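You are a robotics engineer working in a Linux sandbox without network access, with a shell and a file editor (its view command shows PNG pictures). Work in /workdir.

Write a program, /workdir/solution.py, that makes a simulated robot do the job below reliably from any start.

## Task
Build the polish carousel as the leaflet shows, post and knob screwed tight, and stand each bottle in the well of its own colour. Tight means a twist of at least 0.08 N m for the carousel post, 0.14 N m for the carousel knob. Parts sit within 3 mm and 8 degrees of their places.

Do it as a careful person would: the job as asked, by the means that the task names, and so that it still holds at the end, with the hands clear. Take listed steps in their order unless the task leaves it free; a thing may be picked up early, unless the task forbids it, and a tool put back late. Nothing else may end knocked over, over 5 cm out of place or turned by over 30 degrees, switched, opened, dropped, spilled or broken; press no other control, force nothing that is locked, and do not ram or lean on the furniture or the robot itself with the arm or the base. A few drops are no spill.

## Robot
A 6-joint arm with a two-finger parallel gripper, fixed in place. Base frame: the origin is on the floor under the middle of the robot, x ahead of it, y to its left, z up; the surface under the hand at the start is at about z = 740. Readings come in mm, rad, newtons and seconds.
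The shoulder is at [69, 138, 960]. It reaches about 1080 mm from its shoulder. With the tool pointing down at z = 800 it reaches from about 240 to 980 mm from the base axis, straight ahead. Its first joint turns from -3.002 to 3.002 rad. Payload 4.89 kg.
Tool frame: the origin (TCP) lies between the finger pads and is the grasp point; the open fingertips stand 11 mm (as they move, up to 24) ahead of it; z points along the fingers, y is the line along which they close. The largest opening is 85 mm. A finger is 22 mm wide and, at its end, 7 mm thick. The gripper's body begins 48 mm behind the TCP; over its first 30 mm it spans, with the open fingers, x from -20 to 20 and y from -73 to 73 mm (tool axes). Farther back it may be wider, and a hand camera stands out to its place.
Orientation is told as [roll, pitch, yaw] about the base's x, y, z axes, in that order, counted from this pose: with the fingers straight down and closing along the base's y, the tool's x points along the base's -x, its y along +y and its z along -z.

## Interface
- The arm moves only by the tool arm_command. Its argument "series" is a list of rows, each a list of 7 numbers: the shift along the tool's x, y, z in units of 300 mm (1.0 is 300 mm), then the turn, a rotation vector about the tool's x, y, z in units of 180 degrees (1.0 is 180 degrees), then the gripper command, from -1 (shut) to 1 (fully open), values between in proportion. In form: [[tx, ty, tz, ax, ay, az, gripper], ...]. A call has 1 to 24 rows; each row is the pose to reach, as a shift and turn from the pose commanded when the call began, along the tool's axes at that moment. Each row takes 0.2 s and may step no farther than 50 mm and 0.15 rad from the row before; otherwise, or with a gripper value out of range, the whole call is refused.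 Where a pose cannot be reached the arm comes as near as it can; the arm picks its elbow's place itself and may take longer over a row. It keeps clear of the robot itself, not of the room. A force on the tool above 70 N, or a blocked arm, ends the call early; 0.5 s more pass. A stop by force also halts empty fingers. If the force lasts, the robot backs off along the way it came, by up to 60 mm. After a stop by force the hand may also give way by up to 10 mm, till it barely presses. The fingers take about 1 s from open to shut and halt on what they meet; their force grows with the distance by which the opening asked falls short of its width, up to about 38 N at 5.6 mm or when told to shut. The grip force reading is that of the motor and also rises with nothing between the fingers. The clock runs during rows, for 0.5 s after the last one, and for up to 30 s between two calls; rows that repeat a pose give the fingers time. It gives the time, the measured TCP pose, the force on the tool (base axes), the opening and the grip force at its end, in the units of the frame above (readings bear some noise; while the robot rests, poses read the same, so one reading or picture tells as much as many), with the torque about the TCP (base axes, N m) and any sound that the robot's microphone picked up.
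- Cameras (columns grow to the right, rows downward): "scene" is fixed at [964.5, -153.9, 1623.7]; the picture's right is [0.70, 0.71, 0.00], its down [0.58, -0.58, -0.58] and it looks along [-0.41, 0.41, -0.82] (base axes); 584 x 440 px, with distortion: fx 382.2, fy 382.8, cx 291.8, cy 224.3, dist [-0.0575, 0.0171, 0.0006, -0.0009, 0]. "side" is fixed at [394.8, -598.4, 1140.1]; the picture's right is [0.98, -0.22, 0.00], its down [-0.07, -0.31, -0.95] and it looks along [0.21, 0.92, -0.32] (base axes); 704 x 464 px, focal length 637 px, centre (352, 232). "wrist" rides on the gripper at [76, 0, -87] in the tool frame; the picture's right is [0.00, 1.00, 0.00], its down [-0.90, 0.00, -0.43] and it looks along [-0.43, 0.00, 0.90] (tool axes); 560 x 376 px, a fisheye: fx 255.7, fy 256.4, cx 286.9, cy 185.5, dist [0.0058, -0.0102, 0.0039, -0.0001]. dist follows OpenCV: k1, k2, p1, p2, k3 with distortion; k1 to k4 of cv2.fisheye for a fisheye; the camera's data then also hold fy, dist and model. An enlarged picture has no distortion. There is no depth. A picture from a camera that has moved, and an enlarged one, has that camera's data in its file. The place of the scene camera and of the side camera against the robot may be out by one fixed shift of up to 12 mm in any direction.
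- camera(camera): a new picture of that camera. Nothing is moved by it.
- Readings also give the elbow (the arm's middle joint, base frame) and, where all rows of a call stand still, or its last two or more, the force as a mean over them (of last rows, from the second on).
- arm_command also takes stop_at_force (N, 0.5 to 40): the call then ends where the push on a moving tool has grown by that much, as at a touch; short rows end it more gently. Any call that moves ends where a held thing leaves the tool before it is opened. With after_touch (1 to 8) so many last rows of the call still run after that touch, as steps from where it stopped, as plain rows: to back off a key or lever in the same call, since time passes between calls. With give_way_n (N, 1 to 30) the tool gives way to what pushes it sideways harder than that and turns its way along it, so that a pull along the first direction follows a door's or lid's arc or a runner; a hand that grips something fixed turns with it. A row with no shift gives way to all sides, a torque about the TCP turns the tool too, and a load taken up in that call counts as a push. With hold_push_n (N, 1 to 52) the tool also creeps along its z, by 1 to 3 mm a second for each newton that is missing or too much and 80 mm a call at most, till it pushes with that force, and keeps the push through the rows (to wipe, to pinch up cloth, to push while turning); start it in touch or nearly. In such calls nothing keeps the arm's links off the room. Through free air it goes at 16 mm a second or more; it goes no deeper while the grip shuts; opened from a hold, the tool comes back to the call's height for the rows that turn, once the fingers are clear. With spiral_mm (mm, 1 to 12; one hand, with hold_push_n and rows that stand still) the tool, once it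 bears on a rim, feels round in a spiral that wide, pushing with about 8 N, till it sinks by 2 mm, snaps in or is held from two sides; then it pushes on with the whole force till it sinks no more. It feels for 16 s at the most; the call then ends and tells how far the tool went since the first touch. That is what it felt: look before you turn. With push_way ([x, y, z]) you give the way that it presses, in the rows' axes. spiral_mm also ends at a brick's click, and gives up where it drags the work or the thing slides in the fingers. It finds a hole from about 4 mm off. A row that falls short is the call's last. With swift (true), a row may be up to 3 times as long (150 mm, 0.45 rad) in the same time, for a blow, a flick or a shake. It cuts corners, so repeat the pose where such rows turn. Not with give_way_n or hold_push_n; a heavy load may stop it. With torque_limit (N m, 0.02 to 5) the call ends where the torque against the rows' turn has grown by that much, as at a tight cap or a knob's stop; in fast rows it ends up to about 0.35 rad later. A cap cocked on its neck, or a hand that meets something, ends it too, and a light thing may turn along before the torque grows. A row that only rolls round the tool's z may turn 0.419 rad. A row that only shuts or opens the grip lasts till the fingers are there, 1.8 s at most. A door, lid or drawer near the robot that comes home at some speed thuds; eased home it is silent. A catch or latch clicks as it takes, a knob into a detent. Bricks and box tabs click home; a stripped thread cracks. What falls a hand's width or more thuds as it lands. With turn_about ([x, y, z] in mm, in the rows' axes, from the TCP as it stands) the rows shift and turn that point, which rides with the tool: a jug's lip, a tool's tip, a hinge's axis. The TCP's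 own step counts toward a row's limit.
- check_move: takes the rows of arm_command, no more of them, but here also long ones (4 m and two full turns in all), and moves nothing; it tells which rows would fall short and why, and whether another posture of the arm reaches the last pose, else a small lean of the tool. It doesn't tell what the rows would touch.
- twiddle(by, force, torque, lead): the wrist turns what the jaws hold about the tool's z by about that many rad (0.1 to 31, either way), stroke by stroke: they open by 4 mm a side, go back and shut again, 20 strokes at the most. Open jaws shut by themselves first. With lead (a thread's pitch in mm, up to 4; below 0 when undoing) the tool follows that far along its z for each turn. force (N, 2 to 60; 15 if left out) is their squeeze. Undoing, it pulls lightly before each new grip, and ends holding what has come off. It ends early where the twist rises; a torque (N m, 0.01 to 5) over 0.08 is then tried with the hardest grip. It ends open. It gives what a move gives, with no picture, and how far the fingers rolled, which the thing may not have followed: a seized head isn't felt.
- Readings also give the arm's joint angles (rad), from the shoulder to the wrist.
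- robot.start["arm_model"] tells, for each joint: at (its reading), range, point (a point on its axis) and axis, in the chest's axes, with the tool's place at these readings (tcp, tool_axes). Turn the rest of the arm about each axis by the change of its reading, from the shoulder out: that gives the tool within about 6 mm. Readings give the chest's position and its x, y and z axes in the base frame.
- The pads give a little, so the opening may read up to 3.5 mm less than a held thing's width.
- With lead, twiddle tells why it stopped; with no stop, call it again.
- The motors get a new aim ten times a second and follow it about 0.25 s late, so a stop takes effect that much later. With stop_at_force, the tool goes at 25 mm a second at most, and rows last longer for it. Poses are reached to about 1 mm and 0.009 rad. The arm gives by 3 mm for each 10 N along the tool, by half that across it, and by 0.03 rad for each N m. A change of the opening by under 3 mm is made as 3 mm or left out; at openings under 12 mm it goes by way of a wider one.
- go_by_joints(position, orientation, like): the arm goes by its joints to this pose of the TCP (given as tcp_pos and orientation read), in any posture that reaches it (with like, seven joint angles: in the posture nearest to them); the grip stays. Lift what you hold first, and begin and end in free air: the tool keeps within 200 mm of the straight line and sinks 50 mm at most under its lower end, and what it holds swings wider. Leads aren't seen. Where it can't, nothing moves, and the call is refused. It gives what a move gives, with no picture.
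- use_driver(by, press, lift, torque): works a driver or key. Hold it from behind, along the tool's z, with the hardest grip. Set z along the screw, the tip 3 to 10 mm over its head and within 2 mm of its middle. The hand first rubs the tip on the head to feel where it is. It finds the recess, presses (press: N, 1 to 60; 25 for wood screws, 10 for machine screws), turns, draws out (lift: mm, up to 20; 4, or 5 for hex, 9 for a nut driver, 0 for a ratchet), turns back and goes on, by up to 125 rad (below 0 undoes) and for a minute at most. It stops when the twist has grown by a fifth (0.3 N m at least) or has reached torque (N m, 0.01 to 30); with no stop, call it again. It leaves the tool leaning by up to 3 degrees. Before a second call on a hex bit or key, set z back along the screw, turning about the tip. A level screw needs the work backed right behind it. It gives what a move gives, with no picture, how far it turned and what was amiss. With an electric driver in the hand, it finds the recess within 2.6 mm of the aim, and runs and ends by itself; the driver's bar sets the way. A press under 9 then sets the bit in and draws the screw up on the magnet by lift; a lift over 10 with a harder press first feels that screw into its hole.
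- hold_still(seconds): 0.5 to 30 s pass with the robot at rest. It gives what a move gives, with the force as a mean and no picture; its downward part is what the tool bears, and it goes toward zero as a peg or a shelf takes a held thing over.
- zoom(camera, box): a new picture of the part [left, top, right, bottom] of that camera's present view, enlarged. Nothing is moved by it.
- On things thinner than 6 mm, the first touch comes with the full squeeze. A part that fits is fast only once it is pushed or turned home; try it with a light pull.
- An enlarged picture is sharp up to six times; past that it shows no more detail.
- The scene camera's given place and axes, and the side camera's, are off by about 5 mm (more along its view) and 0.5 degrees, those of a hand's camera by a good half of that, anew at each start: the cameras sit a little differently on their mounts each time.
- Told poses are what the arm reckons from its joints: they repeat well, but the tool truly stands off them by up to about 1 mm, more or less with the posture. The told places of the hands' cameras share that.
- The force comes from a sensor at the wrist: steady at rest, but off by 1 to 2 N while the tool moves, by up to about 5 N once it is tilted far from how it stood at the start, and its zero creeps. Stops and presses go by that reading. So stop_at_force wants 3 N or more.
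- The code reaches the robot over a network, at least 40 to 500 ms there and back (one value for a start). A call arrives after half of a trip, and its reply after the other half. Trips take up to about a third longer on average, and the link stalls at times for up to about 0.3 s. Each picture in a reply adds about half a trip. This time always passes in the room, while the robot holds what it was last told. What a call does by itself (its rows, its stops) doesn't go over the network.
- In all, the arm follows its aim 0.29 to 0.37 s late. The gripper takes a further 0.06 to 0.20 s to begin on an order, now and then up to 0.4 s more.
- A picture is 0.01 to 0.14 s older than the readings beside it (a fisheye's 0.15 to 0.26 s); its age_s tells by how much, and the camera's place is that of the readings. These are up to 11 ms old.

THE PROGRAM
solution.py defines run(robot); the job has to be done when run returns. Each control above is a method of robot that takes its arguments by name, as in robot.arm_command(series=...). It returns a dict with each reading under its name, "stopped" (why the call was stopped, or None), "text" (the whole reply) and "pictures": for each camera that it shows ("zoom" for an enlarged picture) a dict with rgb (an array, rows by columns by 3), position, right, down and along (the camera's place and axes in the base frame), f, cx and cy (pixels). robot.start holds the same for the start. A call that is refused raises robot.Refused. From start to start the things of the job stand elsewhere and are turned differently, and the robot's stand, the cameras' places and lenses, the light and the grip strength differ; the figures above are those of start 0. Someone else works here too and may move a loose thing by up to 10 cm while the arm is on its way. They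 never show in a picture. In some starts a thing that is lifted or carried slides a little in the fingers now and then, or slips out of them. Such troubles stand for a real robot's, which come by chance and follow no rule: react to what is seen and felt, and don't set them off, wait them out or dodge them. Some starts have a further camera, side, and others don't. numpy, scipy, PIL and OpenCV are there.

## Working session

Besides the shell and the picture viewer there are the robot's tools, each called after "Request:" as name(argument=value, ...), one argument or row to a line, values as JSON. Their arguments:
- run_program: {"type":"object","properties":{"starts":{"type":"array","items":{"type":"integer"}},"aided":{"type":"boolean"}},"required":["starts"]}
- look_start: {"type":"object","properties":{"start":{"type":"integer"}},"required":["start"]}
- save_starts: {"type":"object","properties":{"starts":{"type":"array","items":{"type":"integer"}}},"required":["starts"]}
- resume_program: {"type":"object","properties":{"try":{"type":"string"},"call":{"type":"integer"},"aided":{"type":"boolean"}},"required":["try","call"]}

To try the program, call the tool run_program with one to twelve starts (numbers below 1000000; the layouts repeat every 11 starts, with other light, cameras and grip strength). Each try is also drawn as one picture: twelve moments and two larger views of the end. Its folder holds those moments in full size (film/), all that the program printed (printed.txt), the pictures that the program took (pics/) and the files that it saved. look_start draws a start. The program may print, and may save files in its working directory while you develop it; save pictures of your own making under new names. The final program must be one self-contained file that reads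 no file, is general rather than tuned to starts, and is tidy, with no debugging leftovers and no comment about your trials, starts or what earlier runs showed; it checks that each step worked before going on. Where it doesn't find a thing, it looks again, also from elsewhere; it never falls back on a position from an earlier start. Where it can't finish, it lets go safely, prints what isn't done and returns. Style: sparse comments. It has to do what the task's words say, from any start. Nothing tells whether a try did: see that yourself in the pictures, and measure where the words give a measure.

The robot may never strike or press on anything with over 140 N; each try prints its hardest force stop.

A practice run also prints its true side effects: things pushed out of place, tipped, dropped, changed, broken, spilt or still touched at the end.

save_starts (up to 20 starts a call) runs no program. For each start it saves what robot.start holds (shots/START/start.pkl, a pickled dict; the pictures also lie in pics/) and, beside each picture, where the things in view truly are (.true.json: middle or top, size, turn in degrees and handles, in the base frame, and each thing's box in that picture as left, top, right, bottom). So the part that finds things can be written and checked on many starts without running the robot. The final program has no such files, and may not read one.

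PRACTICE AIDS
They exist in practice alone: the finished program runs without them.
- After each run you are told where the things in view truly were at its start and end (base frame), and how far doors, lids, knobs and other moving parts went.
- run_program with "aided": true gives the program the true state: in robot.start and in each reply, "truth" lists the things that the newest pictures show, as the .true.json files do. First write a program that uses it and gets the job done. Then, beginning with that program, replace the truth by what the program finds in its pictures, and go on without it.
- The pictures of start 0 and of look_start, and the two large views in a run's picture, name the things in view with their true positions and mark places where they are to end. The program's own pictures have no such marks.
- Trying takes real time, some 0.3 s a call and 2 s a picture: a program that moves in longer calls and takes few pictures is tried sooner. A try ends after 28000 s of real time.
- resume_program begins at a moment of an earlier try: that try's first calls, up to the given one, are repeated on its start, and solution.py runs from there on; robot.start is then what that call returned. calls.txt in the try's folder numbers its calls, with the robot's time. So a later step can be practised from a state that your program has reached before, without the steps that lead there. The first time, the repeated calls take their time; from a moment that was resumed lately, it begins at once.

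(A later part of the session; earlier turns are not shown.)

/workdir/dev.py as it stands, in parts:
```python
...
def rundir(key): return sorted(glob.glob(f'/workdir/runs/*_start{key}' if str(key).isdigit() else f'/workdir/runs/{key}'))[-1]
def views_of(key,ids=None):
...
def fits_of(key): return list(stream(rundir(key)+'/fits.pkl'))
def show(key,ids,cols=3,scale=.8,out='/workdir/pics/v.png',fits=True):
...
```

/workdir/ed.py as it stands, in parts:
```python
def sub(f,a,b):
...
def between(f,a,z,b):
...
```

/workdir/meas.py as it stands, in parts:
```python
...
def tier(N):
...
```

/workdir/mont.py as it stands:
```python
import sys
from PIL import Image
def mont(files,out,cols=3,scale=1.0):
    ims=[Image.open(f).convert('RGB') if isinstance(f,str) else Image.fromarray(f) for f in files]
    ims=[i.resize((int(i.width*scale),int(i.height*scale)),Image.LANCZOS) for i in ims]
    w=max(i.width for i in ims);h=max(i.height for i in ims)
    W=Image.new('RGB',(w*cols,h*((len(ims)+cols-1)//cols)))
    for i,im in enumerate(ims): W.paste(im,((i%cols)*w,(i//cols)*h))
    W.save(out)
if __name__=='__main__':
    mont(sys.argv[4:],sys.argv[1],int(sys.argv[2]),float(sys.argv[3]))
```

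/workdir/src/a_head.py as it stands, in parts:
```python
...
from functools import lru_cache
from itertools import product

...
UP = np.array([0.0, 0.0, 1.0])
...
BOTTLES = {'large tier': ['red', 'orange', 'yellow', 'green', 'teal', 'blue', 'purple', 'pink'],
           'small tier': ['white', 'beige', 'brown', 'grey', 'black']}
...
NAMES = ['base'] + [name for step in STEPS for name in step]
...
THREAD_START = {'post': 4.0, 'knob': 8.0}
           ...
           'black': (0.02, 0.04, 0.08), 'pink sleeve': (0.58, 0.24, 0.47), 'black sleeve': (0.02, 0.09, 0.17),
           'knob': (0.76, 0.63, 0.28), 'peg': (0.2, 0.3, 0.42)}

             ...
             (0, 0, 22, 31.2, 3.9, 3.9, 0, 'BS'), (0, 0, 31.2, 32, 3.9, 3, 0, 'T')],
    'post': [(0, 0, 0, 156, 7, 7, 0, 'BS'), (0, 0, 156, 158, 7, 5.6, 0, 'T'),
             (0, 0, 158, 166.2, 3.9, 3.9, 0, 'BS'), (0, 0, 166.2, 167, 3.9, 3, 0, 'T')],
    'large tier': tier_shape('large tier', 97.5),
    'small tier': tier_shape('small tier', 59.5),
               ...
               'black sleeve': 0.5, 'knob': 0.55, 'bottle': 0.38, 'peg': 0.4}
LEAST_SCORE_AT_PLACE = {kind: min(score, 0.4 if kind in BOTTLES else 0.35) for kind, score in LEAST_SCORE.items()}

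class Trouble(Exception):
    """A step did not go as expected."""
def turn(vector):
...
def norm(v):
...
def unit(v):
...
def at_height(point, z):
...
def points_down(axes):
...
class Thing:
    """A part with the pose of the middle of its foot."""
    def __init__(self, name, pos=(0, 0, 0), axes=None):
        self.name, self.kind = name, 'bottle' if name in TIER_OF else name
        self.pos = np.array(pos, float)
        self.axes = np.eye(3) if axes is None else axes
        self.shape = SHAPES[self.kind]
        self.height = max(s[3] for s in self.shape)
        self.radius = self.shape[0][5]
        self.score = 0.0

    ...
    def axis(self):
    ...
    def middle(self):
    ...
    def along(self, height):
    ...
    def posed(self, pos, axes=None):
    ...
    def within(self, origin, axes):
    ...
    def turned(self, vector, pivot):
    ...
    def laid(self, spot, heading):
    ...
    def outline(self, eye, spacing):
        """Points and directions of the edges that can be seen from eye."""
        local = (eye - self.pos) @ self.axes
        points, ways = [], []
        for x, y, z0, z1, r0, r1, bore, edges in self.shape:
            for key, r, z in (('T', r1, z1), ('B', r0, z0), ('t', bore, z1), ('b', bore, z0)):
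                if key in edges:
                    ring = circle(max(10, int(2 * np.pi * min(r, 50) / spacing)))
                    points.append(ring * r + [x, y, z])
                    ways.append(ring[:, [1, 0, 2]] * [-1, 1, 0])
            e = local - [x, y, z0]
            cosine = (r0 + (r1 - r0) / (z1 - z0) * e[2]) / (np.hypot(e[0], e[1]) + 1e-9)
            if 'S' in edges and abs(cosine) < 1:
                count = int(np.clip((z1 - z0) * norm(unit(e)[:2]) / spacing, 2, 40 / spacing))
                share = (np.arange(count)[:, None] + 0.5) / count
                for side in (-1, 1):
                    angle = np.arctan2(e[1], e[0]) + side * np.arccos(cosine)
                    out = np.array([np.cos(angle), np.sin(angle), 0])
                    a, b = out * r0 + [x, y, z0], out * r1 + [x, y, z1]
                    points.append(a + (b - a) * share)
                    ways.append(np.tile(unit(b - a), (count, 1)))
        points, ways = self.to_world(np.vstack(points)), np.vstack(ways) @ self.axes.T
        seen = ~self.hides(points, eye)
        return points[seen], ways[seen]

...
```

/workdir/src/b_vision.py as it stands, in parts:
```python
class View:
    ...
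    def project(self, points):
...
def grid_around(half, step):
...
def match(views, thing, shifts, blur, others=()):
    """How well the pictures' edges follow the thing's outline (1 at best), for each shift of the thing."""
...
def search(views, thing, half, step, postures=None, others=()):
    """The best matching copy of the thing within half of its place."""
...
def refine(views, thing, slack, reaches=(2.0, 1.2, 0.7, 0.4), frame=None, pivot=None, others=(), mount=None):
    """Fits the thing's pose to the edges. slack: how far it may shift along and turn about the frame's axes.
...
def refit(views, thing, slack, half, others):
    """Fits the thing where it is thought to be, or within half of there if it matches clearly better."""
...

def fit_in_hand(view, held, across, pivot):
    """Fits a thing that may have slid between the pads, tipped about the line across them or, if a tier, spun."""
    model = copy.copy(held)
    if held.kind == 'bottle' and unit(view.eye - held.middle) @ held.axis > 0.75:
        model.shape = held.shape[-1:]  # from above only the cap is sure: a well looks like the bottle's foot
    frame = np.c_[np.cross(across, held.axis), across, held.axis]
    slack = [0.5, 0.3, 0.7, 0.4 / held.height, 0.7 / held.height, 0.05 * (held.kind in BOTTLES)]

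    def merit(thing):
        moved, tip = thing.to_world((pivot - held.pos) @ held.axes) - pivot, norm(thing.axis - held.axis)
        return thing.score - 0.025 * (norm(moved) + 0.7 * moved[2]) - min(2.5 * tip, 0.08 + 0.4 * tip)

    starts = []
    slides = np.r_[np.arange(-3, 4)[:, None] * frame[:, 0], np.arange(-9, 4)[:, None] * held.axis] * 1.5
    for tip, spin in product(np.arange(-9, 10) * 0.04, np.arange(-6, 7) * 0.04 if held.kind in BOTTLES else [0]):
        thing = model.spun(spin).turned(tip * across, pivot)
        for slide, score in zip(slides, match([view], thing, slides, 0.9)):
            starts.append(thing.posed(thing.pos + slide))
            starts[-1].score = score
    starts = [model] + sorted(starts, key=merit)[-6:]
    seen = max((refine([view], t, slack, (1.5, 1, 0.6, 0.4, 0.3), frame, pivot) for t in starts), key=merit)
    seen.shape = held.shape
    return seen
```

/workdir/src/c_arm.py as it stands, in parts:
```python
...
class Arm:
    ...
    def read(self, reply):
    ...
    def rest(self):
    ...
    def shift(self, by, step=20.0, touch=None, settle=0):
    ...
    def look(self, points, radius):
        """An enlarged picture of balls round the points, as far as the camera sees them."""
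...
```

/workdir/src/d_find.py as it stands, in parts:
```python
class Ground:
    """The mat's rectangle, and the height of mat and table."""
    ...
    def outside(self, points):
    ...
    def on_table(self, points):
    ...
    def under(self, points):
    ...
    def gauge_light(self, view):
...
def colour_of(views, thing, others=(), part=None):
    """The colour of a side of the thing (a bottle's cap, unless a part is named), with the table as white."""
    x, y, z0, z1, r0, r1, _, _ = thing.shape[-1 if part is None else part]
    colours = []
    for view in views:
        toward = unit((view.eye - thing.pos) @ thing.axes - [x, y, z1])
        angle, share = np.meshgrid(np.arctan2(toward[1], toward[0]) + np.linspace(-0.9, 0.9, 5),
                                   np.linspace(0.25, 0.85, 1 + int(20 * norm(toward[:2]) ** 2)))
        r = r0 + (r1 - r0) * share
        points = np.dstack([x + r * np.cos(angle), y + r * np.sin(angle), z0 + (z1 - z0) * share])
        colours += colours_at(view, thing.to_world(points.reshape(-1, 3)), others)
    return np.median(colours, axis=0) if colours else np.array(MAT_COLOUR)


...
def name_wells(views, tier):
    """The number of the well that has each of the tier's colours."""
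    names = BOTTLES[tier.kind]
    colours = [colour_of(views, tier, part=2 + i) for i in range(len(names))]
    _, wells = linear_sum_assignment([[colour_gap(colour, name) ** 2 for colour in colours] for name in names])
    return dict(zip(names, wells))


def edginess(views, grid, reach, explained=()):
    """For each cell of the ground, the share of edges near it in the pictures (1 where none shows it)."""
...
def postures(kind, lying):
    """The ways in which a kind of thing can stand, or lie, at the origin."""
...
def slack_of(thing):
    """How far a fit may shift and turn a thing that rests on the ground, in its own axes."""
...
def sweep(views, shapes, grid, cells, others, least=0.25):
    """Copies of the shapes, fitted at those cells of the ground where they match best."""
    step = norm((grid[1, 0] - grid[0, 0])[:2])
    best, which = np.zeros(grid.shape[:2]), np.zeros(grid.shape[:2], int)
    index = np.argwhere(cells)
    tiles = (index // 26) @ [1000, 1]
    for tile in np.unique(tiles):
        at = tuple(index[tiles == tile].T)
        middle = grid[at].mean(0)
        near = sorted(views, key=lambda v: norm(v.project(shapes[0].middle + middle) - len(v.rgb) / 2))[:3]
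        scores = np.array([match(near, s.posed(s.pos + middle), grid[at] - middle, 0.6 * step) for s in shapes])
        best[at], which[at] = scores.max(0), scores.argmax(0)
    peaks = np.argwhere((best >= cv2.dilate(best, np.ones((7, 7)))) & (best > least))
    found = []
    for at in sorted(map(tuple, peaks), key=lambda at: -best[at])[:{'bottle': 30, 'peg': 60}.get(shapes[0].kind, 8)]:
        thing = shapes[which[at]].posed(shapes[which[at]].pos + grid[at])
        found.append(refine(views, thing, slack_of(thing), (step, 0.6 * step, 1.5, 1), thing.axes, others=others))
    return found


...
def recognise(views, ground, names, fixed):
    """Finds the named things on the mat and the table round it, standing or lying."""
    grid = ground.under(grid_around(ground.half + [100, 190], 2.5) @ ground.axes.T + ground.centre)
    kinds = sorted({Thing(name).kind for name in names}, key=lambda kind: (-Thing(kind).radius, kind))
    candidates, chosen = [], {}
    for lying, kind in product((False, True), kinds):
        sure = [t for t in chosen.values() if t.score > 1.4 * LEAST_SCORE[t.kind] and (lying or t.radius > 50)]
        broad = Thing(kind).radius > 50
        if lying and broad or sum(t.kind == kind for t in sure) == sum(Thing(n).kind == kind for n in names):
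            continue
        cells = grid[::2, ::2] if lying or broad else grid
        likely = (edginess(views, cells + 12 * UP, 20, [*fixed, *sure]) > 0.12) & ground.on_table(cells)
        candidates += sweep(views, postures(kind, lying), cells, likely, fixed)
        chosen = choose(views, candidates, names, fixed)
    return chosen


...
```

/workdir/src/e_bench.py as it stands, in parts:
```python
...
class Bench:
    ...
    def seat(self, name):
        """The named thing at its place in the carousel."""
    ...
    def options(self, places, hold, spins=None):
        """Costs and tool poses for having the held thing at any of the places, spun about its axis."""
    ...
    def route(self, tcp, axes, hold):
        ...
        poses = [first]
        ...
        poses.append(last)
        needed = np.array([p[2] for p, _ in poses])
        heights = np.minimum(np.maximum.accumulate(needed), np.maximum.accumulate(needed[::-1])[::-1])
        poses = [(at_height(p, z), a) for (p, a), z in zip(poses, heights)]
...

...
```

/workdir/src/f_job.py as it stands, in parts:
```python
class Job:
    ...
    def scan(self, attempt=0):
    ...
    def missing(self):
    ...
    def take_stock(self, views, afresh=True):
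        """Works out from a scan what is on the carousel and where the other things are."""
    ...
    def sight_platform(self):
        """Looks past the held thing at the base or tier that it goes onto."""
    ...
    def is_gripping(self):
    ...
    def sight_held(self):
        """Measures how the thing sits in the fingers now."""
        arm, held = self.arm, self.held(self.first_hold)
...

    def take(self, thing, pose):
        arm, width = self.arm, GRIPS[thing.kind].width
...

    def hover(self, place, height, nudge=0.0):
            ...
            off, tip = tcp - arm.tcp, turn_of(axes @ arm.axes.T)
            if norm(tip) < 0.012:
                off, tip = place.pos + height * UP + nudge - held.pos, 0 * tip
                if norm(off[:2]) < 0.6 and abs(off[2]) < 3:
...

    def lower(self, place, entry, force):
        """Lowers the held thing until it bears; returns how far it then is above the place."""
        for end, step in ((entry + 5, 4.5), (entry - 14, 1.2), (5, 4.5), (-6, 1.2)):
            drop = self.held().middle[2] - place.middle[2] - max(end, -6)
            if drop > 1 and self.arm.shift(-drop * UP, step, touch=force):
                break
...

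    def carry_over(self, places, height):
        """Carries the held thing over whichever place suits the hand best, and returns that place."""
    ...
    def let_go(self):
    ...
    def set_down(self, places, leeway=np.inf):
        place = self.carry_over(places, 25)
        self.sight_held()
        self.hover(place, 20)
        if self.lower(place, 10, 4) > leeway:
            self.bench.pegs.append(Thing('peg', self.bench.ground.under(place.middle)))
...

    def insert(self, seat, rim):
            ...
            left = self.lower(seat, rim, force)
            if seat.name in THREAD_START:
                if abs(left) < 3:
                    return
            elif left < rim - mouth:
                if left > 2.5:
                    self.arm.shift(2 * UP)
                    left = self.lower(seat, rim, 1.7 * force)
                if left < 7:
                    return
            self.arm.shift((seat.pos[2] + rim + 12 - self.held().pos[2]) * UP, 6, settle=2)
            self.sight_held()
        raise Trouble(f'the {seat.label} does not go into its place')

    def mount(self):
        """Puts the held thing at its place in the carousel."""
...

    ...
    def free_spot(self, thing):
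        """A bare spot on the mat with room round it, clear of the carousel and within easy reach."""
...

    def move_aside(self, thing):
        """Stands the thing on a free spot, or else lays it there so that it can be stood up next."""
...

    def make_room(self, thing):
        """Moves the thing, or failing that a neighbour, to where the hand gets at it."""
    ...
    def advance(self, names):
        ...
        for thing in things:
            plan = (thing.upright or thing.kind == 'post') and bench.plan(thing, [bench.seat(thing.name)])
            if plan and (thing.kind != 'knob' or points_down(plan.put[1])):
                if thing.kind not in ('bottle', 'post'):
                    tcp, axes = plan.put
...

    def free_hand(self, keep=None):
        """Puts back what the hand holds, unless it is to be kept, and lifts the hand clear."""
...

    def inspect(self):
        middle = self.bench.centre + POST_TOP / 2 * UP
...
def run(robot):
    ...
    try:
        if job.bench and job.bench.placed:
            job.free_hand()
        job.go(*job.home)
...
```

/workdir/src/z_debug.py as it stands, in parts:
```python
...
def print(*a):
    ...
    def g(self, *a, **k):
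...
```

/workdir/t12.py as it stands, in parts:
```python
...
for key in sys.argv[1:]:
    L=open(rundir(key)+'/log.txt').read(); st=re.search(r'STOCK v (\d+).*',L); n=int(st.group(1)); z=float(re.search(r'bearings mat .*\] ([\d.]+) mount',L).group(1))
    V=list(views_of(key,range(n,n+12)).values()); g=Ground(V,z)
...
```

```bash
cd /workdir && cat dev.py ed.py build.sh t10.py; ls; ls runs 2>/dev/null | tail -20
```

```text
import pickle,json,numpy as np,cv2,time,glob
from mont import mont
np.set_printoptions(suppress=True,linewidth=200)
exec(''.join(open(f).read() for f in sorted(glob.glob('/workdir/src/[a-w]_*.py'))))
def mk(p,mount):
    v=View(p,mount); v.clear=p['clear']; return v
def load(s,run='012'):
    d=pickle.load(open(f'/workdir/runs/{run}_start{s}/data.pkl','rb')); m=d['mount']
    return d,[mk(p,m) for p in d['survey']]
def truth(s):
    T={}
    for f in glob.glob(f'/workdir/shots/{s%11}/pics/*.true.json'):
        for t in json.load(open(f))['things']: T[t['name'].replace(' lacquer','')]=t
    return T
def draw(v,things,sp=2):
    im=v.rgb.copy()
    for t in things:
        _,px,_,ok=v.edges_of(t,sp)
        for u in px[ok]: cv2.circle(im,(int(u[0]*16),int(u[1]*16)),10,(255,0,255),-1,cv2.LINE_AA,4)
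    return im
def stream(f):
    with open(f,'rb') as h:
        while True:
            try: yield pickle.load(h)
            except Exception: return
def rundir(key): return sorted(glob.glob(f'/workdir/runs/*_start{key}' if str(key).isdigit() else f'/workdir/runs/{key}'))[-1]
def views_of(key,ids=None):
    out={}
    for p in stream(rundir(key)+'/views.pkl'):
        if ids is None or p['id'] in ids:
            p['rgb']=cv2.imdecode(p['jpg'],1); p['clear']=cv2.imdecode(p['clear'],0); v=mk(p,p['mount']); v.tcp=p['tcp']; v.tool=p['axes']; v.id=p['id']; out[p['id']]=v
    return out
def fits_of(key): return list(stream(rundir(key)+'/fits.pkl'))
def show(key,ids,cols=3,scale=.8,out='/workdir/pics/v.png',fits=True):
    V=views_of(key,ids); F=fits_of(key)
    mont([draw(V[i],[Thing(f[1],f[5],f[6]) for f in F if i in f[2] and fits][-2:],1.5) for i in ids if i in V],out,cols,scale)
def sub(f,a,b):
    import glob
    f=glob.glob(f'/workdir/src/{f}_*.py')[0]; s=open(f).read()
    assert s.count(a)==1,(f,s.count(a),a[:70])
    open(f,'w').write(s.replace(a,b))
def between(f,a,z,b):
    import glob
    f=glob.glob(f'/workdir/src/{f}_*.py')[0]; s=open(f).read()
    assert s.count(a)==1,(f,s.count(a),a[:70])
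    i=s.index(a); j=s.index(z,i+1) if z else len(s)
    open(f,'w').write(s[:i]+b+s[j:])
#!/bin/bash
# ./build.sh        development build (with logging hooks);  ./build.sh final   the plain program
cd /workdir
if [ "$1" = final ]; then cat src/[a-f]_*.py > solution.py; else cat src/[a-f]_*.py src/z_debug.py > solution.py; fi
python -m py_compile solution.py && wc -l solution.py
from dev import *
import re
for f in fits_of('021_start43'):
    if f[2] in ([62],[63]): print(f[2],np.round(f[6][:,2],3),np.round(f[5],1))
v=views_of('021_start43',[62,63]); f=[f for f in fits_of('021_start43') if f[2]==[63]][0]; t=Thing('post',f[5],f[6])
s=refine(list(v.values()),t,[3,3,3,.1,.1,0],(2,1.5,1,.7,.5),t.axes); print(np.round(s.axis,3),np.round(s.pos,1),s.score)
COLOURS['post']=(.3,.36,.42)
for key,n in (('021_start42',23),('021_start42',37),('021_start43',22),('021_start43',36),('021_start43',94),('021_start46',22),('021_start46',36)):
    L=open(rundir(key)+'/log.txt').read(); z=float(re.search(r'bearings mat .*\] ([\d.]+) mount',L).group(1))
    V=list(views_of(key,range(n,n+12)).values()); g=Ground(V,z)
    for v in V: g.gauge_light(v)
    grid = g.under(grid_around(g.half + [100, 190], 2.5) @ g.axes.T + g.centre); C=[]
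    for lying in (False,True):
        cells=grid[::2,::2] if lying else grid
        C+=sweep(V,postures('post',lying),cells,(edginess(V, cells + 12 * UP, 20) > 0.12)&g.on_table(cells),())
    print(key,n,' | '.join(f"{np.round(t.middle[:2]).astype(int)} {'U' if t.upright else 'L'} {t.score:.2f} {np.round(colour_of(V,t,part=0),2)}" for t in sorted(C,key=lambda t:-t.score)[:3]))
__pycache__
build.sh
dev.py
ed.py
lib0.py
meas.py
mont.py
pics
runs
shots
solution.py
src
start0
t1.py
t10.py
t11.py
t12.py
t2.py
t3.py
t4.py
t5.py
t6.py
t7.py
t8.py
t9.py
015_start3
016_start22
016_start24
016_start3
017_start22
017_start24
017_start3
018_start34
018_start37
018_start38
018_start39
018_start40
018_start41
019_start39
020_start39
021_start42
021_start43
021_start46
021_start47
021_start49
```

View /workdir/start0/pics/000_scene.png

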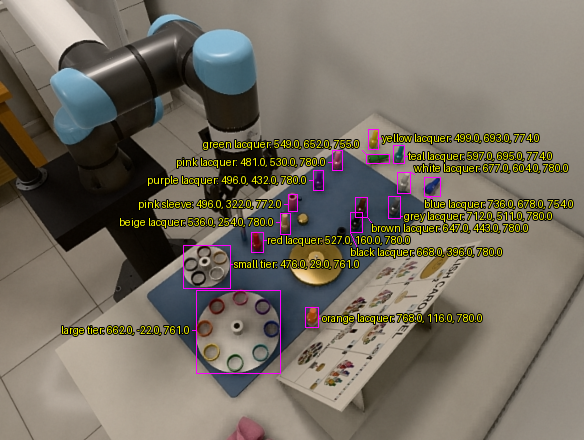

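```bash
cd /workdir && python - <<'E'
from ed import *
sub('e',"""        needed = np.array([p[2] for p, _ in poses])
""","""        needed = np.array([max(p[2] for p, _ in poses[max(i - 1, 0):i + 2]) for i in range(len(poses))])
""")
sub('d',"""    \"\"\"The colour of a side of the thing (a bottle's cap, unless a part is named), with the table as white.\"\"\"
    x, y, z0, z1, r0, r1, _, _ = thing.shape[-1 if part is None else part]
""","""    \"\"\"The colour of the side of a part of the thing (by default its tallest), with the table as white.\"\"\"
    x, y, z0, z1, r0, r1, _, _ = part or max(thing.shape, key=lambda s: s[3] - s[2])
""")
sub('d',"colours = [colour_of(views, tier, part=2 + i) for i in range(len(names))]","colours = [colour_of(views, tier, part=well) for well in tier.shape[2:]]")
sub('d',"[:{'bottle': 30, 'peg': 60}.get(shapes[0].kind, 8)]","[:int(400 / shapes[0].radius) + 4]")
E
cat t5.py; cat > t13.py <<'E'
from dev import *
import re,sys
def scans(key):
    L=open(rundir(key)+'/log.txt').read(); z=float(re.search(r'bearings mat .*\] ([\d.]+) mount',L).group(1))
    return z,[int(n) for n in re.findall(r'STOCK v (\d+)',L)]
for key,k in (('021_start42',0),('021_start42',1),('021_start42',2),('021_start43',0),('021_start43',1),('021_start43',2),('021_start46',0),('021_start46',1),('018_start34',0),('018_start37',0),('018_start38',0),('018_start40',0),('018_start41',0)):
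    z,ns=scans(key); n=ns[k]
    V=list(views_of(key,range(n,n+12)).values()); g=Ground(V,z)
    for v in V: g.gauge_light(v)
    grid = g.under(grid_around(g.half + [100, 190], 2.5) @ g.axes.T + g.centre)
    for kind in ('post','knob'):
        C=[]; t0=time.time()
        for lying in (False,True)[:1+(kind=='post')]:
            cells=grid[::2,::2] if lying else grid
            C+=sweep(V,postures(kind,lying),cells,(edginess(V, cells + 12 * UP, 20) > 0.12)&g.on_table(cells),())
        print(key,n,kind,f'{time.time()-t0:.0f}s',' | '.join(f"{np.round(t.middle[:2]).astype(int)} {'U' if t.upright else 'L'} {t.score:.2f} {np.round(colour_of(V,t),2)}" for t in sorted(C,key=lambda t:-t.score)[:3 if kind=='post' else 1]))
E
python t13.py
```

```text
from dev import *
import sys
ims=[]
for run,s in [('013',s) for s in (22,24,26,28,30)]+([('012',s) for s in range(11,22)] if len(sys.argv)>1 else []):
    d,V=load(s,run); T=truth(s); t0=time.time()
    g=Ground(V,d['tier'][2])
    for v in V: g.gauge_light(v)
    F=recognise(V,g,NAMES,[])
    bad=[]
    for n in NAMES:
        if n not in F: bad.append(n+' MISSING'); continue
        if n in T:
            e=norm(F[n].middle-T[n]['centre'])
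            if e>3.5: bad.append(f'{n} {e:.0f}')
    print(s,f't={time.time()-t0:.0f}',g.half.round(),bad,'min bottle',min((round(float(t.score),2),n) for n,t in F.items() if t.kind=='bottle'),{n[:6]:round(float(t.score),2) for n,t in F.items() if t.kind!='bottle' or not t.upright},
      [''.join(map(str,name_wells(V,F[k]).values())) for k in BOTTLES if k in F], 'gap',round(max(colour_gap(colour_of(V,t),n) for n,t in F.items()),2))
    if s==22: mont([draw(v,F.values()) for v in V],'pics/sv.png',4,.75); print([round(v.f) for v in V], V[0].rgb.shape)
021_start42 7 post 15s [429 204] U 0.49 [0.29 0.32 0.44] | [ 775 -204] L 0.38 [0.77 0.49 0.58] | [ 807 -226] L 0.33 [0.87 0.55 0.67]
021_start42 7 knob 2s [486 297] U 0.80 [0.24 0.27 0.15]
021_start42 23 post 15s [ 772 -205] L 0.43 [0.68 0.48 0.54] | [ 747 -234] L 0.31 [0.61 0.57 0.56] | [462 653] L 0.30 [0.47 0.6  0.79]
021_start42 23 knob 1s [486 297] U 0.77 [0.24 0.27 0.16]
021_start42 37 post 15s [ 763 -194] L 0.39 [0.59 0.55 0.54] | [423 -73] L 0.29 [0.4  0.51 0.64] | [779 487] U 0.28 [0.99 0.99 1.  ]
021_start42 37 knob 2s [486 298] U 0.77 [0.25 0.29 0.15]
021_start43 6 post 14s [530 256] U 0.53 [0.23 0.36 0.49] | [ 865 -155] L 0.35 [0.58 0.49 0.53] | [730 755] U 0.35 [0.18 0.39 0.92]
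021_start43 6 knob 1s [598 305] U 0.79 [0.24 0.28 0.2 ]
021_start43 22 post 16s [484 460] U 0.40 [0.47 0.33 0.72] | [731 758] U 0.37 [0.19 0.4  0.92] | [ 877 -157] L 0.36 [0.78 0.48 0.6 ]
021_start43 22 knob 1s [597 305] U 0.80 [0.23 0.26 0.2 ]
021_start43 36 post 15s [ 874 -157] L 0.41 [0.75 0.49 0.59] | [730 756] U 0.38 [0.18 0.4  0.92] | [483 461] U 0.35 [0.49 0.41 0.73]
021_start43 36 knob 2s [597 305] U 0.80 [0.23 0.27 0.21]
021_start46 6 post 15s [380 156] U 0.51 [0.23 0.34 0.48] | [ 718 -253] L 0.39 [0.59 0.47 0.5 ] | [336 365] U 0.38 [0.42 0.38 0.71]
021_start46 6 knob 2s [424 220] U 0.81 [0.22 0.25 0.16]
021_start46 22 post 15s [ 712 -245] L 0.43 [0.6  0.52 0.54] | [380 155] U 0.41 [0.23 0.35 0.48] | [684 577] U 0.37 [1.   0.53 0.09]
021_start46 22 knob 1s [425 220] U 0.77 [0.23 0.26 0.18]
018_start34 7 post 19s [329 355] U 0.64 [0.25 0.35 0.48] | [586 879] U 0.40 [1.09 0.98 0.13] | [676 -57] L 0.36 [0.77 0.48 0.59]
018_start34 7 knob 2s [409 462] U 0.79 [0.22 0.25 0.15]
018_start37 6 post 16s [430 255] U 0.58 [0.27 0.37 0.5 ] | [392 304] U 0.43 [0.43 0.47 0.71] | [ 766 -150] L 0.35 [0.59 0.49 0.53]
018_start37 6 knob 2s [508 318] U 0.81 [0.25 0.28 0.21]
018_start38 7 post 15s [329 257] U 0.48 [0.23 0.35 0.49] | [ 661 -145] L 0.45 [0.61 0.55 0.55] | [ 706 -176] L 0.35 [0.86 0.53 0.64]
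018_start38 7 knob 2s [375 321] U 0.76 [0.23 0.26 0.2 ]
018_start40 6 post 15s [430 205] U 0.56 [0.23 0.35 0.48] | [ 769 -208] L 0.45 [0.74 0.49 0.55] | [589 711] U 0.31 [0.12 0.69 0.73]
018_start40 6 knob 2s [510 344] U 0.81 [0.2  0.24 0.15]
018_start41 7 post 16s [380 255] U 0.55 [0.24 0.35 0.48] | [347 342] U 0.43 [0.41 0.36 0.36] | [ 710 -146] L 0.40 [0.63 0.61 0.61]
018_start41 7 knob 2s [425 320] U 0.80 [0.25 0.26 0.16]
```

```bash
cd /workdir && python - <<'E'
from ed import *
sub('d',"""    \"\"\"The colour of the side of a part of the thing (by default its tallest), with the table as white.\"\"\"
    x, y, z0, z1, r0, r1, _, _ = part or max(thing.shape, key=lambda s: s[3] - s[2])
""","""    \"\"\"The colour of the side of a part of the thing (by default the last of its shape), with the table as white.\"\"\"
    x, y, z0, z1, r0, r1, _, _ = part or thing.shape[-1]
""")
sub('a',"""    'post': [(0, 0, 0, 156, 7, 7, 0, 'BS'), (0, 0, 156, 158, 7, 5.6, 0, 'T'),
             (0, 0, 158, 166.2, 3.9, 3.9, 0, 'BS'), (0, 0, 166.2, 167, 3.9, 3, 0, 'T')],
""","""    'post': [(0, 0, 166.2, 167, 3.9, 3, 0, 'T'), (0, 0, 158, 166.2, 3.9, 3.9, 0, 'BS'),
             (0, 0, 156, 158, 7, 5.6, 0, 'T'), (0, 0, 0, 156, 7, 7, 0, 'BS')],
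""")
sub('a',"self.radius = self.shape[0][5]","self.radius = max(s[5] for s in self.shape)")
sub('a',"'knob': (0.76, 0.63, 0.28), 'peg'","'knob': (0.76, 0.63, 0.28), 'post': (0.25, 0.35, 0.47), 'peg'")
E
cat > t14.py <<'E'
from dev import *
ims=[]
for key,n,p in (('021_start42',23,(429,204,800)),('021_start43',22,(562,352,755))):
    V=list(views_of(key,range(n,n+12)).values())
    p=np.array(p,float)
    for v in sorted(V,key=lambda v:norm(v.project(p)-len(v.rgb)/2))[:3]: ims.append(v.rgb)
mont(ims,'pics/v.png',3,1)
E
python t14.py
```

```text
(no output)
```

View /workdir/pics/v.png

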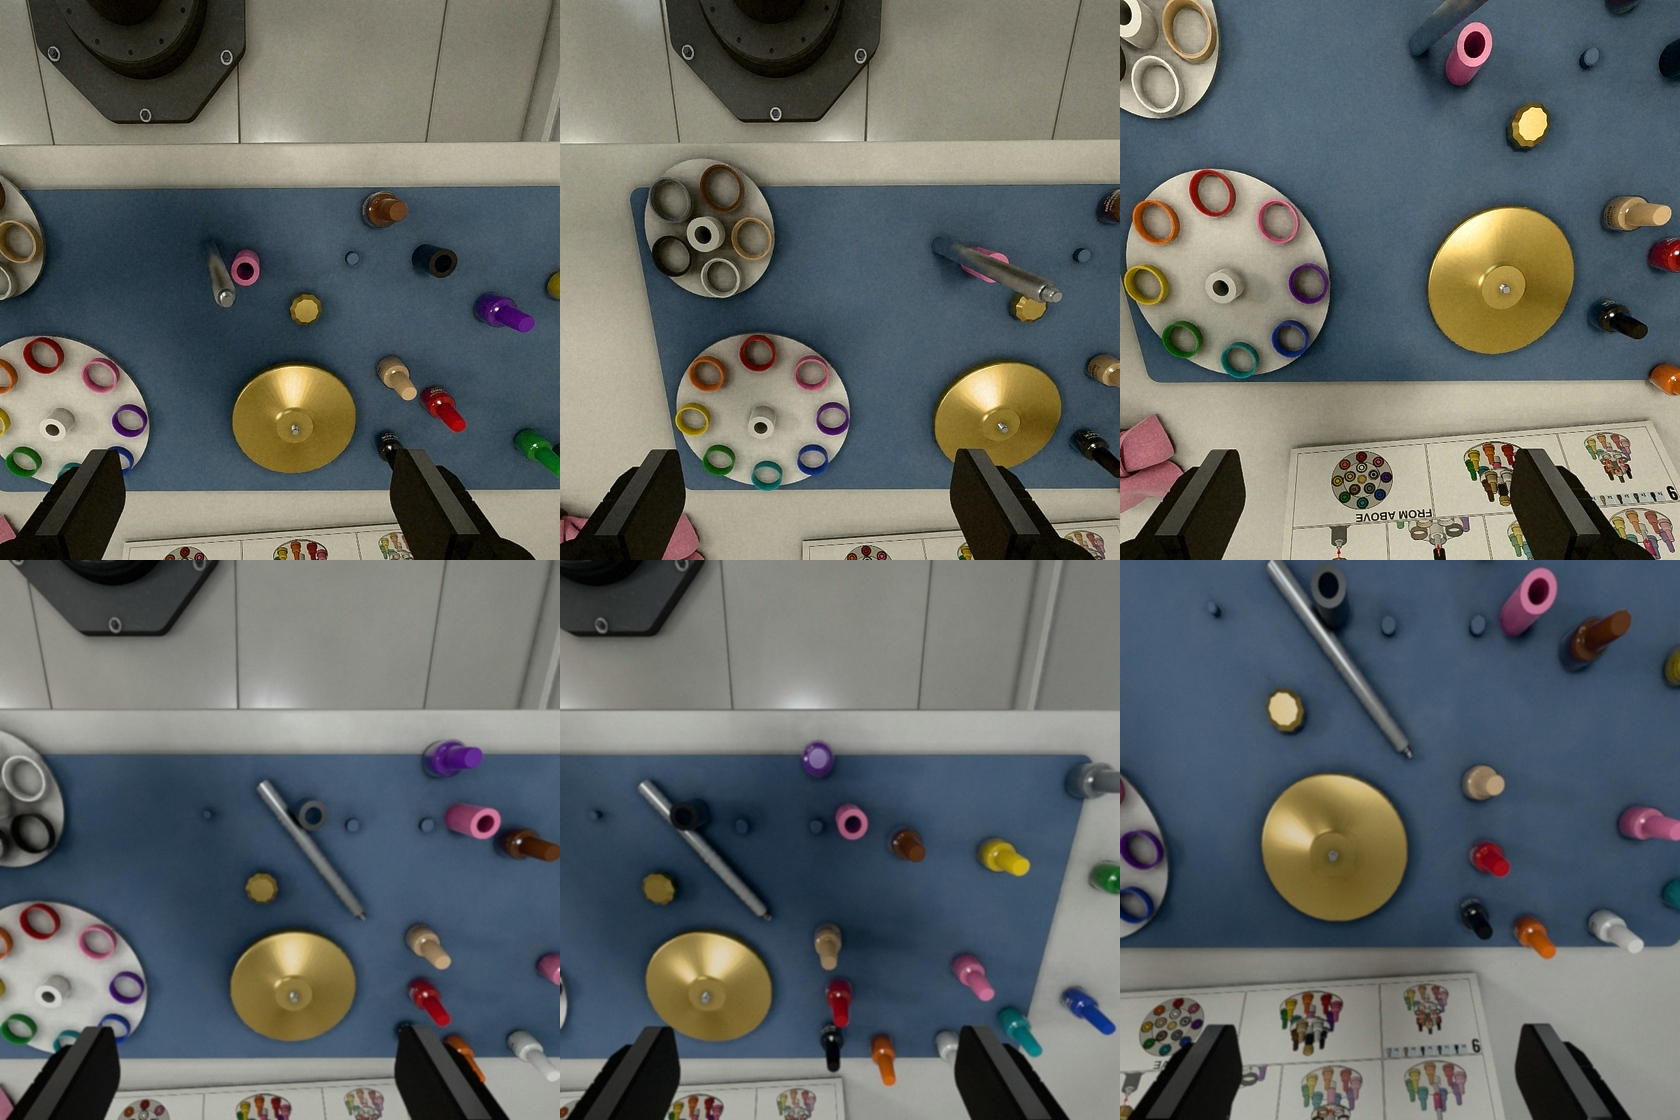

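```bash
cd /workdir && cat > t14.py <<'E'
from dev import *
import re
key='021_start43'
f=[f for f in fits_of(key) if f[2]==[63]][0]; t=Thing('post',f[5],f[6]); print(t.pos,t.axis)
L=open(rundir(key)+'/log.txt').read(); z=float(re.search(r'bearings mat .*\] ([\d.]+) mount',L).group(1)); print(z)
for n in (22,36):
    V=list(views_of(key,range(n,n+12)).values()); g=Ground(V,z)
    for v in V: g.gauge_light(v)
    grid = g.under(grid_around(g.half + [100, 190], 2.5) @ g.axes.T + g.centre)[::2,::2]
    e=edginess(V, grid + 12 * UP, 20); near=norm((grid-t.middle)[...,:2])<12
    print('edginess',e[near].round(2))
    for c in sweep(V,postures('post',True),grid,near,(),least=.1): print(c.middle.round(),c.axis.round(3),c.score,colour_of(V,c))
    s=refine(V,t,[3,3,3,.1,.1,0],(3,2,1.5,1),t.axes); print('free',s.pos.round(1),s.axis.round(3),s.score)
    print([round(match(V,s,np.zeros((1,3)),b)[0],2) for b in (.5,1,1.5,2,3)])
key='021_start42'
V=list(views_of(key,range(23,35)).values())
best=[]
for a in np.arange(12)*np.pi/6:
  for tilt in (.1,.2,.3):
    t=Thing('post',(429,204,747),turn(tilt*np.array([np.cos(a),np.sin(a),0])))
    best.append(refine(V,t,[3,3,3,.1,.1,0],(6,4,3,2,1.5,1),pivot=t.pos))
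for s in sorted(best,key=lambda s:-s.score)[:2]: print(s.pos.round(1),s.axis.round(3),s.score)
E
python t14.py
```

```text
[502.99960751 303.02067222 750.38484559] [0.77766269 0.62786731 0.03199024]
744.4
edginess [0.59 0.58 0.56 0.58 0.58 0.57 0.52 0.55 0.57 0.57 0.48 0.53 0.55 0.56 0.44 0.5  0.54 0.56]
[563. 350. 751.] [0.753 0.658 0.009] 0.4035466157880896 [0.62874251 0.64681319 0.68493151]
free [503.4 304.4 749.4] [0.78  0.626 0.01 ] 0.557215860504184
[np.float64(0.56), np.float64(0.55), np.float64(0.5), np.float64(0.44), np.float64(0.35)]
edginess [0.67 0.64 0.62 0.66 0.65 0.62 0.56 0.62 0.65 0.64 0.59 0.5  0.58 0.63 0.65 0.52 0.59 0.63]
[568. 357. 750.] [0.768 0.641 0.005] 0.5380627207534603 [0.620013   0.63354037 0.67      ]
free [503.3 304.6 748.7] [0.781 0.625 0.014] 0.5573656000689001
[np.float64(0.56), np.float64(0.55), np.float64(0.51), np.float64(0.44), np.float64(0.33)]
[429.3 204.7 745.4] [0.088 0.173 0.981] 0.625144609039533
[429.1 204.3 744.8] [0.111 0.2   0.973] 0.4076954310562804
```

```bash
cd /workdir && grep -h -B1 "twiddle" runs/01[6-8]*/log.txt runs/02*/log.txt | grep lowered | awk '{for(i=1;i<=NF;i++) if($i=="lowered") printf "%s ", $(i+1)}'; echo; grep -h " held v" runs/01[7-8]*/log.txt runs/02*/log.txt | awk '{for(i=1;i<=NF;i++) if($i=="v") print $(i+2)}' | sort -n | head -40 | tr '\n' ' '; echo; grep -n -A8 "took yellow" runs/021_start47/log.txt | cut -c1-170 | head -24
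```

```text
3.9 3.6 4.1 4.0 8.0 3.4 8.4 3.4 -0.7 -0.3 -0.5 -0.5 -0.7 0.1 -0.0 -0.3 -0.1 -1.2 -0.5 -0.3 -0.0 -0.3 1.3 -0.4 -0.2 
0.33 0.33 0.39 0.4 0.42 0.43 0.43 0.44 0.44 0.45 0.45 0.49 0.49 0.5 0.51 0.51 0.51 0.51 0.52 0.52 0.54 0.54 0.55 0.55 0.55 0.55 0.56 0.56 0.56 0.56 0.56 0.56 0.56 0.57 0.57 0.57 0.57 0.57 0.58 0.58 
128:[   831 r  890] took yellow width 17.2 hold [14.9 -0.1 61.9] [-0.296  0.003 -0.955]
129-[   839 r  897]   held v 120 0.33 slid [ 2.   0.  -0.7] tipped [-0.     0.322  0.   ] w 16.8 Fz -0.4
130-[   839 r  899]   fit sight_platform large tier v [121] 0.73 pos [565.3 340.7 766.5] moved [-0.1  0.9  0.2] yaw 177.6
131-[   844 r  902]   hover off [ 0.5 -0.2 20.5] [-0.003 -0.001 -0.   ]
132-[   851 r  907]   lowered -6.1 xy [0.6 0.4] F [ 0.   0.3 -0.3] 
133-[   854 r  911]   fit is_seated yellow v [122] 0.18 pos [562.7 262.4 770.4] moved [ 0.7 -0.5  0.1] axis [-0.022  0.007]
134-[   854 r  911] PRINT the yellow bottle is not to be seen at its place
135-[   903 r  951]   fit follow_carousel large tier v [133, 134] 0.77 pos [565.2 339.9 766.2] moved [-0.1 -0.7 -0.1] yaw 177.5
136-[   903 r  951]   fit is_seated red v [133, 134] 0.67 pos [487.5 343.  769.7] moved [ 0.1 -0.3 -0.6] axis [0.003 0.013]
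```

```bash
cd /workdir && python - <<'E'
from ed import *
# in-hand fit with a wide range of tips
sub('b',"def fit_in_hand(view, held, across, pivot):","def fit_in_hand(view, held, across, pivot, most_tip):")
sub('b',"""        return thing.score - 0.025 * (norm(moved) + 0.7 * moved[2]) - min(2.5 * tip, 0.08 + 0.4 * tip)
""","""        return thing.score - 0.025 * (norm(moved) + 0.7 * moved[2]) - min(2.5 * tip, 0.08 + 0.4 * tip, 0.2)
""")
sub('b',"""    for tip, spin in product(np.arange(-9, 10) * 0.04, np.arange(-6, 7) * 0.04 if held.kind in BOTTLES else [0]):
""","""    spins = np.arange(-6, 7) * 0.04 if held.kind in BOTTLES else [0]
    for tip, spin in product(np.arange(-most_tip, most_tip + 0.02, 0.04), spins):
""")
between('f','''        """Measures how the thing sits in the fingers now."""''',"    def take(self",'''        """Measures how the thing sits in the fingers now; False if it can't be made out."""
        arm, held = self.arm, self.held(self.first_hold)
        if not self.is_gripping():
            raise Trouble(f'the {held.label} is not in the fingers')
        across, pivot = arm.axes[:, 1], arm.tcp + 14 * arm.axes[:, 2]
        view = self.look([held.pos, held.along(held.height)], held.radius + 12)
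        seen = fit_in_hand(view, held, across, pivot, 0.36)
        if seen.score < 0.5:
            swung = fit_in_hand(self.look(pivot, held.height), held, across, pivot, 1.6)
            seen = swung if swung.score > seen.score + 0.1 else seen
        if seen.score > LEAST_SCORE_IN_HAND:
            self.hold = seen.within(arm.tcp, arm.axes)
        return seen.score > LEAST_SCORE_IN_HAND

''')
sub('a',"LEAST_SCORE_AT_PLACE = {","LEAST_SCORE_IN_HAND = 0.35\nLEAST_SCORE_AT_PLACE = {")
sub('f',"""            if norm(tip) < 0.012:
""","""            if norm(tip) > 0.15:
                self.carry_over([place], height)
                continue
            if norm(tip) < 0.012:
""")
sub('f',"""        for end, step in ((entry + 5, 4.5), (entry - 14, 1.2), (5, 4.5), (-6, 1.2)):
            drop = self.held().middle[2] - place.middle[2] - max(end, -6)
""","""        for end, step in ((entry + 5, 4.5), (entry - 14, 1.2), (5, 4.5), (-overrun, 1.2)):
            drop = self.held().middle[2] - place.middle[2] - max(end, -overrun)
""")
sub('f',"def lower(self, place, entry, force):","def lower(self, place, entry, force, overrun=6):")
sub('f',"if self.lower(place, 10, 4) > leeway:","if self.lower(place, 10, 4, overrun=45) > leeway:")
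between('f',"""            if seat.name in THREAD_START:
                if abs(left) < 3:""","    def mount(self)","""            if seat.name in THREAD_START:
                if abs(left) < 2.5:
                    return
            elif -5 < left < rim - mouth:
                if left > 2.5:
                    self.arm.shift(2 * UP)
                    left = self.lower(seat, rim, 1.7 * force)
                if left < 7:
                    return
            self.arm.shift((seat.pos[2] + rim + 12 - self.held().pos[2]) * UP, 6, settle=2)
            self.sight_held()
        raise Trouble(f'the {seat.label} does not go into its place')

""")
sub('f',"""        self.sight_held()
        self.sight_platform()
""","""        if not self.sight_held():
            raise Trouble(f'the {self.hold.label} cannot be made out in the fingers')
        self.sight_platform()
""")
between('f',"    def move_aside(self, thing):","    def make_room",'''    def resting_places(self, thing):
        """The ways in which the thing can stand on a free spot, then those in which it can lie there."""
        spot = self.free_spot(thing)
        yield [thing.posed(spot, thing.axes if thing.upright else np.eye(3))]
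        yield [thing.laid(spot, np.arctan2(spot[1], spot[0]) + side) for side in (-1.9, -1.57, 1.57, 1.9)]

    def move_aside(self, thing):
        """Stands the thing on a free spot; one that lies may be laid there, so that it can be stood up next."""
        for places in self.resting_places(thing):
            plan = (places[0].upright or not thing.upright) and self.bench.plan(thing, places)
            if plan:
                self.take(thing, plan.take)
                self.set_down(places, leeway=7)
                return True
        return False

''')
sub('f',"""            plan = (thing.upright or thing.kind == 'post') and bench.plan(thing, [bench.seat(thing.name)])
            if plan and (thing.kind != 'knob' or points_down(plan.put[1])):
""","""            plan = thing.upright and bench.plan(thing, [bench.seat(thing.name)])
            if plan and (thing.name not in THREAD_START or points_down(plan.put[1])):
""")
between('f',"    def free_hand(self, keep=None):","    def inspect",'''    def free_hand(self):
        """Puts down what the hand holds, if possible where it came from, and lifts the hand clear."""
        if not self.is_gripping():
            return self.let_go()
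        for places in chain([[self.taken_from]], self.resting_places(self.taken_from)):
            if np.isfinite(self.bench.options(places, self.hold)[0]).any():
                return self.set_down(places)
        raise Trouble(f'the {self.hold.label} cannot be put down as it is held')

    def recover(self, count):
        """Finds out how things stand. At first the post stays in the hand meanwhile, as it topples easily."""
        self.arm.rest()
        if not (self.is_gripping() and self.hold.name == 'post' and count < 2):
            self.free_hand()
        for attempt in range(count, count + 2):
            self.take_stock(self.scan(attempt), afresh=attempt % 3 == 2)
            if not self.missing():
                break

''')
sub('f',"""        if job.bench and job.bench.placed:
            job.free_hand()""","""        job.arm.rest()
        if job.bench and job.bench.placed:
            job.free_hand()""")
sub('a',"from itertools import product","from itertools import chain, product")
sub('a',"'post': (0.25, 0.35, 0.47)","'post': (0.33, 0.42, 0.51)")
# finer search for lying things; the post is only sought on the mat
sub('d',"""        found.append(refine(views, thing, slack_of(thing), (step, 0.6 * step, 1.5, 1), thing.axes, others=others))
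""","""        reach = step
        if thing.kind == 'post' and not thing.upright:
            headings = np.add.outer([0, np.pi], np.arange(-3, 4) * 0.02).ravel()
            thing, reach = search(views, thing, 14, 2, [thing.turned(h * UP, thing.middle) for h in headings]), 2.5
        found.append(refine(views, thing, slack_of(thing), (reach, 0.6 * reach, 1.5, 1), thing.axes, others=others))
""")
sub('d',"""        candidates += sweep(""","""        if kind == 'post':
            likely &= ground.outside(cells) < 25
        candidates += sweep(""")
E
sed -i 's/_wrap(Job, .lower., after=lambda s, r, p, \*a:/_wrap(Job, "lower", after=lambda s, r, p, *a, **k:/' src/z_debug.py
cat > t13.py <<'E'
from dev import *
import re,sys
def scans(key):
    L=open(rundir(key)+'/log.txt').read(); z=float(re.search(r'bearings mat .*\] ([\d.]+) mount',L).group(1))
    return z,[int(n) for n in re.findall(r'STOCK v (\d+)',L)]
for key,k in (('021_start42',0),('021_start42',1),('021_start43',1),('021_start43',2),('021_start46',1),('018_start38',0)):
    z,ns=scans(key); n=ns[k]; t0=time.time()
    V=list(views_of(key,range(n,n+12)).values()); g=Ground(V,z)
    for v in V: g.gauge_light(v)
    F=recognise(V,g,NAMES,[]); t=F.get('post')
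    print(key,n,f'{time.time()-t0:.0f}s',[n for n in NAMES if n not in F],t and (t.middle.round(),t.axis.round(3),round(t.score,2)))
E
python t13.py
```

```text
021_start42 7 41s [] (array([429., 204., 829.]), array([0., 0., 1.]), np.float64(0.49))
021_start42 23 52s ['post'] None
021_start43 22 45s ['post'] None
021_start43 36 44s ['post'] None
021_start46 22 49s [] (array([380., 155., 829.]), array([0., 0., 1.]), np.float64(0.41))
018_start38 7 37s [] (array([329., 257., 828.]), array([0., 0., 1.]), np.float64(0.48))
```

```bash
cd /workdir && cat > t14.py <<'E'
from dev import *
import re,dev
key='021_start43'
V=list(views_of(key,range(22,34)).values()); g=Ground(V,744.4)
for v in V: g.gauge_light(v)
grid = g.under(grid_around(g.half + [100, 190], 2.5) @ g.axes.T + g.centre)[::2,::2]
p=np.array([568,357,750.])
d=norm((grid-p)[...,:2])
for r in (12,40,100,2000):
    C=sweep(V,postures('post',True),grid,(d<r)&(g.outside(grid)<25),())
    print(r,len(C),[(c.middle.round(),c.axis.round(2),round(c.score,2)) for c in C if norm(c.middle-p)<70])
t=Thing('post').laid(at_height(p,744.4),np.arctan2(.625,.781))
print([ (round(match([v],t,np.zeros((1,3)),3)[0],2),round(match([v],t,np.zeros((1,3)),1.5)[0],2)) for v in V])
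E
python t14.py
```

```text
12 1 [(array([562., 350., 751.]), array([-0.75, -0.66,  0.02]), np.float64(0.53))]
40 4 [(array([562., 350., 751.]), array([-0.75, -0.66,  0.02]), np.float64(0.53)), (array([563., 326., 752.]), array([ 0.99,  0.14, -0.01]), np.float64(0.24)), (array([557., 378., 752.]), array([ 0.95,  0.31, -0.01]), np.float64(0.29)), (array([595., 373., 751.]), array([0.89, 0.46, 0.01]), np.float64(0.28))]
100 11 [(array([563., 326., 752.]), array([ 0.99,  0.14, -0.01]), np.float64(0.24)), (array([553., 394., 752.]), array([-0.99, -0.12, -0.01]), np.float64(0.15)), (array([595., 373., 751.]), array([0.89, 0.46, 0.01]), np.float64(0.28)), (array([525., 382., 751.]), array([0.18, 0.98, 0.  ]), np.float64(0.14))]
2000 61 [(array([563., 326., 752.]), array([ 0.99,  0.14, -0.01]), np.float64(0.24)), (array([553., 394., 752.]), array([-0.99, -0.12, -0.01]), np.float64(0.15)), (array([595., 373., 751.]), array([0.89, 0.46, 0.01]), np.float64(0.28)), (array([525., 382., 751.]), array([0.18, 0.98, 0.  ]), np.float64(0.14))]
[(np.float64(0.0), np.float64(0.0)), (np.float64(0.0), np.float64(0.0)), (np.float64(0.0), np.float64(0.0)), (np.float64(0.37), np.float64(0.53)), (np.float64(0.54), np.float64(0.55)), (np.float64(0.43), np.float64(0.54)), (np.float64(0.48), np.float64(0.68)), (np.float64(0.43), np.float64(0.49)), (np.float64(0.2), np.float64(0.49)), (np.float64(0.08), np.float64(0.21)), (np.float64(0.0), np.float64(0.0)), (np.float64(0.0), np.float64(0.0))]
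```

```bash
cd /workdir && python - <<'E'
from ed import *
sub('a',"""                count = int(np.clip((z1 - z0) * norm(unit(e)[:2]) / spacing, 2, 40 / spacing))
""","""                length = min((z1 - z0) * norm(unit(e)[:2]), 40 if self.upright else 160)
                count = max(int(length / spacing), 2)
""")
E
cat >> t14.py <<'E'
print([(c.middle.round(),round(c.score,2),colour_of(V,c).round(2)) for c in sorted(C,key=lambda c:-c.score)[:5]])
f=[f for f in fits_of(key) if f[2]==[63]][0]; t=Thing('post',f[5],f[6])
for v in views_of(key,[62,63]).values():
    for a in (0,np.pi):
        u=t.turned(a*UP,t.along(79)); s=refit([v],u,slack_of(u),18,()); print(v.id,a,s.middle.round(1),s.axis.round(3),round(s.score,2))
show(key,[62,63],2,1)
E
python t14.py
```

```text
12 1 [(array([562., 350., 751.]), array([-0.75, -0.66,  0.02]), np.float64(0.68))]
40 1 [(array([562., 350., 751.]), array([-0.75, -0.66,  0.02]), np.float64(0.68))]
100 7 [(array([563., 349., 752.]), array([-0.76, -0.65,  0.02]), np.float64(0.68))]
2000 55 [(array([563., 349., 752.]), array([-0.76, -0.65,  0.02]), np.float64(0.68))]
[(np.float64(0.0), np.float64(0.0)), (np.float64(0.0), np.float64(0.0)), (np.float64(0.0), np.float64(0.0)), (np.float64(0.59), np.float64(0.65)), (np.float64(0.72), np.float64(0.73)), (np.float64(0.63), np.float64(0.71)), (np.float64(0.68), np.float64(0.81)), (np.float64(0.61), np.float64(0.68)), (np.float64(0.44), np.float64(0.68)), (np.float64(0.27), np.float64(0.37)), (np.float64(0.0), np.float64(0.0)), (np.float64(0.0), np.float64(0.0))]
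[(array([563., 349., 752.]), np.float64(0.68), array([0.63, 0.65, 0.68])), (array([731., -30., 751.]), np.float64(0.43), array([0.67, 0.68, 0.7 ])), (array([825., 342., 747.]), np.float64(0.41), array([0.98, 0.97, 0.98])), (array([487., 373., 751.]), np.float64(0.38), array([0.42, 0.55, 0.71])), (array([825., 386., 747.]), np.float64(0.38), array([0.94, 0.95, 0.97]))]
62 0 [567.3 355.  752.2] [0.77  0.637 0.047] 0.69
62 3.141592653589793 [561.6 350.4 752.7] [-0.772 -0.635  0.037] 0.65
63 0 [567.9 355.5 753. ] [0.777 0.629 0.032] 0.55
63 3.141592653589793 [561.5 352.4 752.8] [-0.773 -0.634  0.035] 0.64
```

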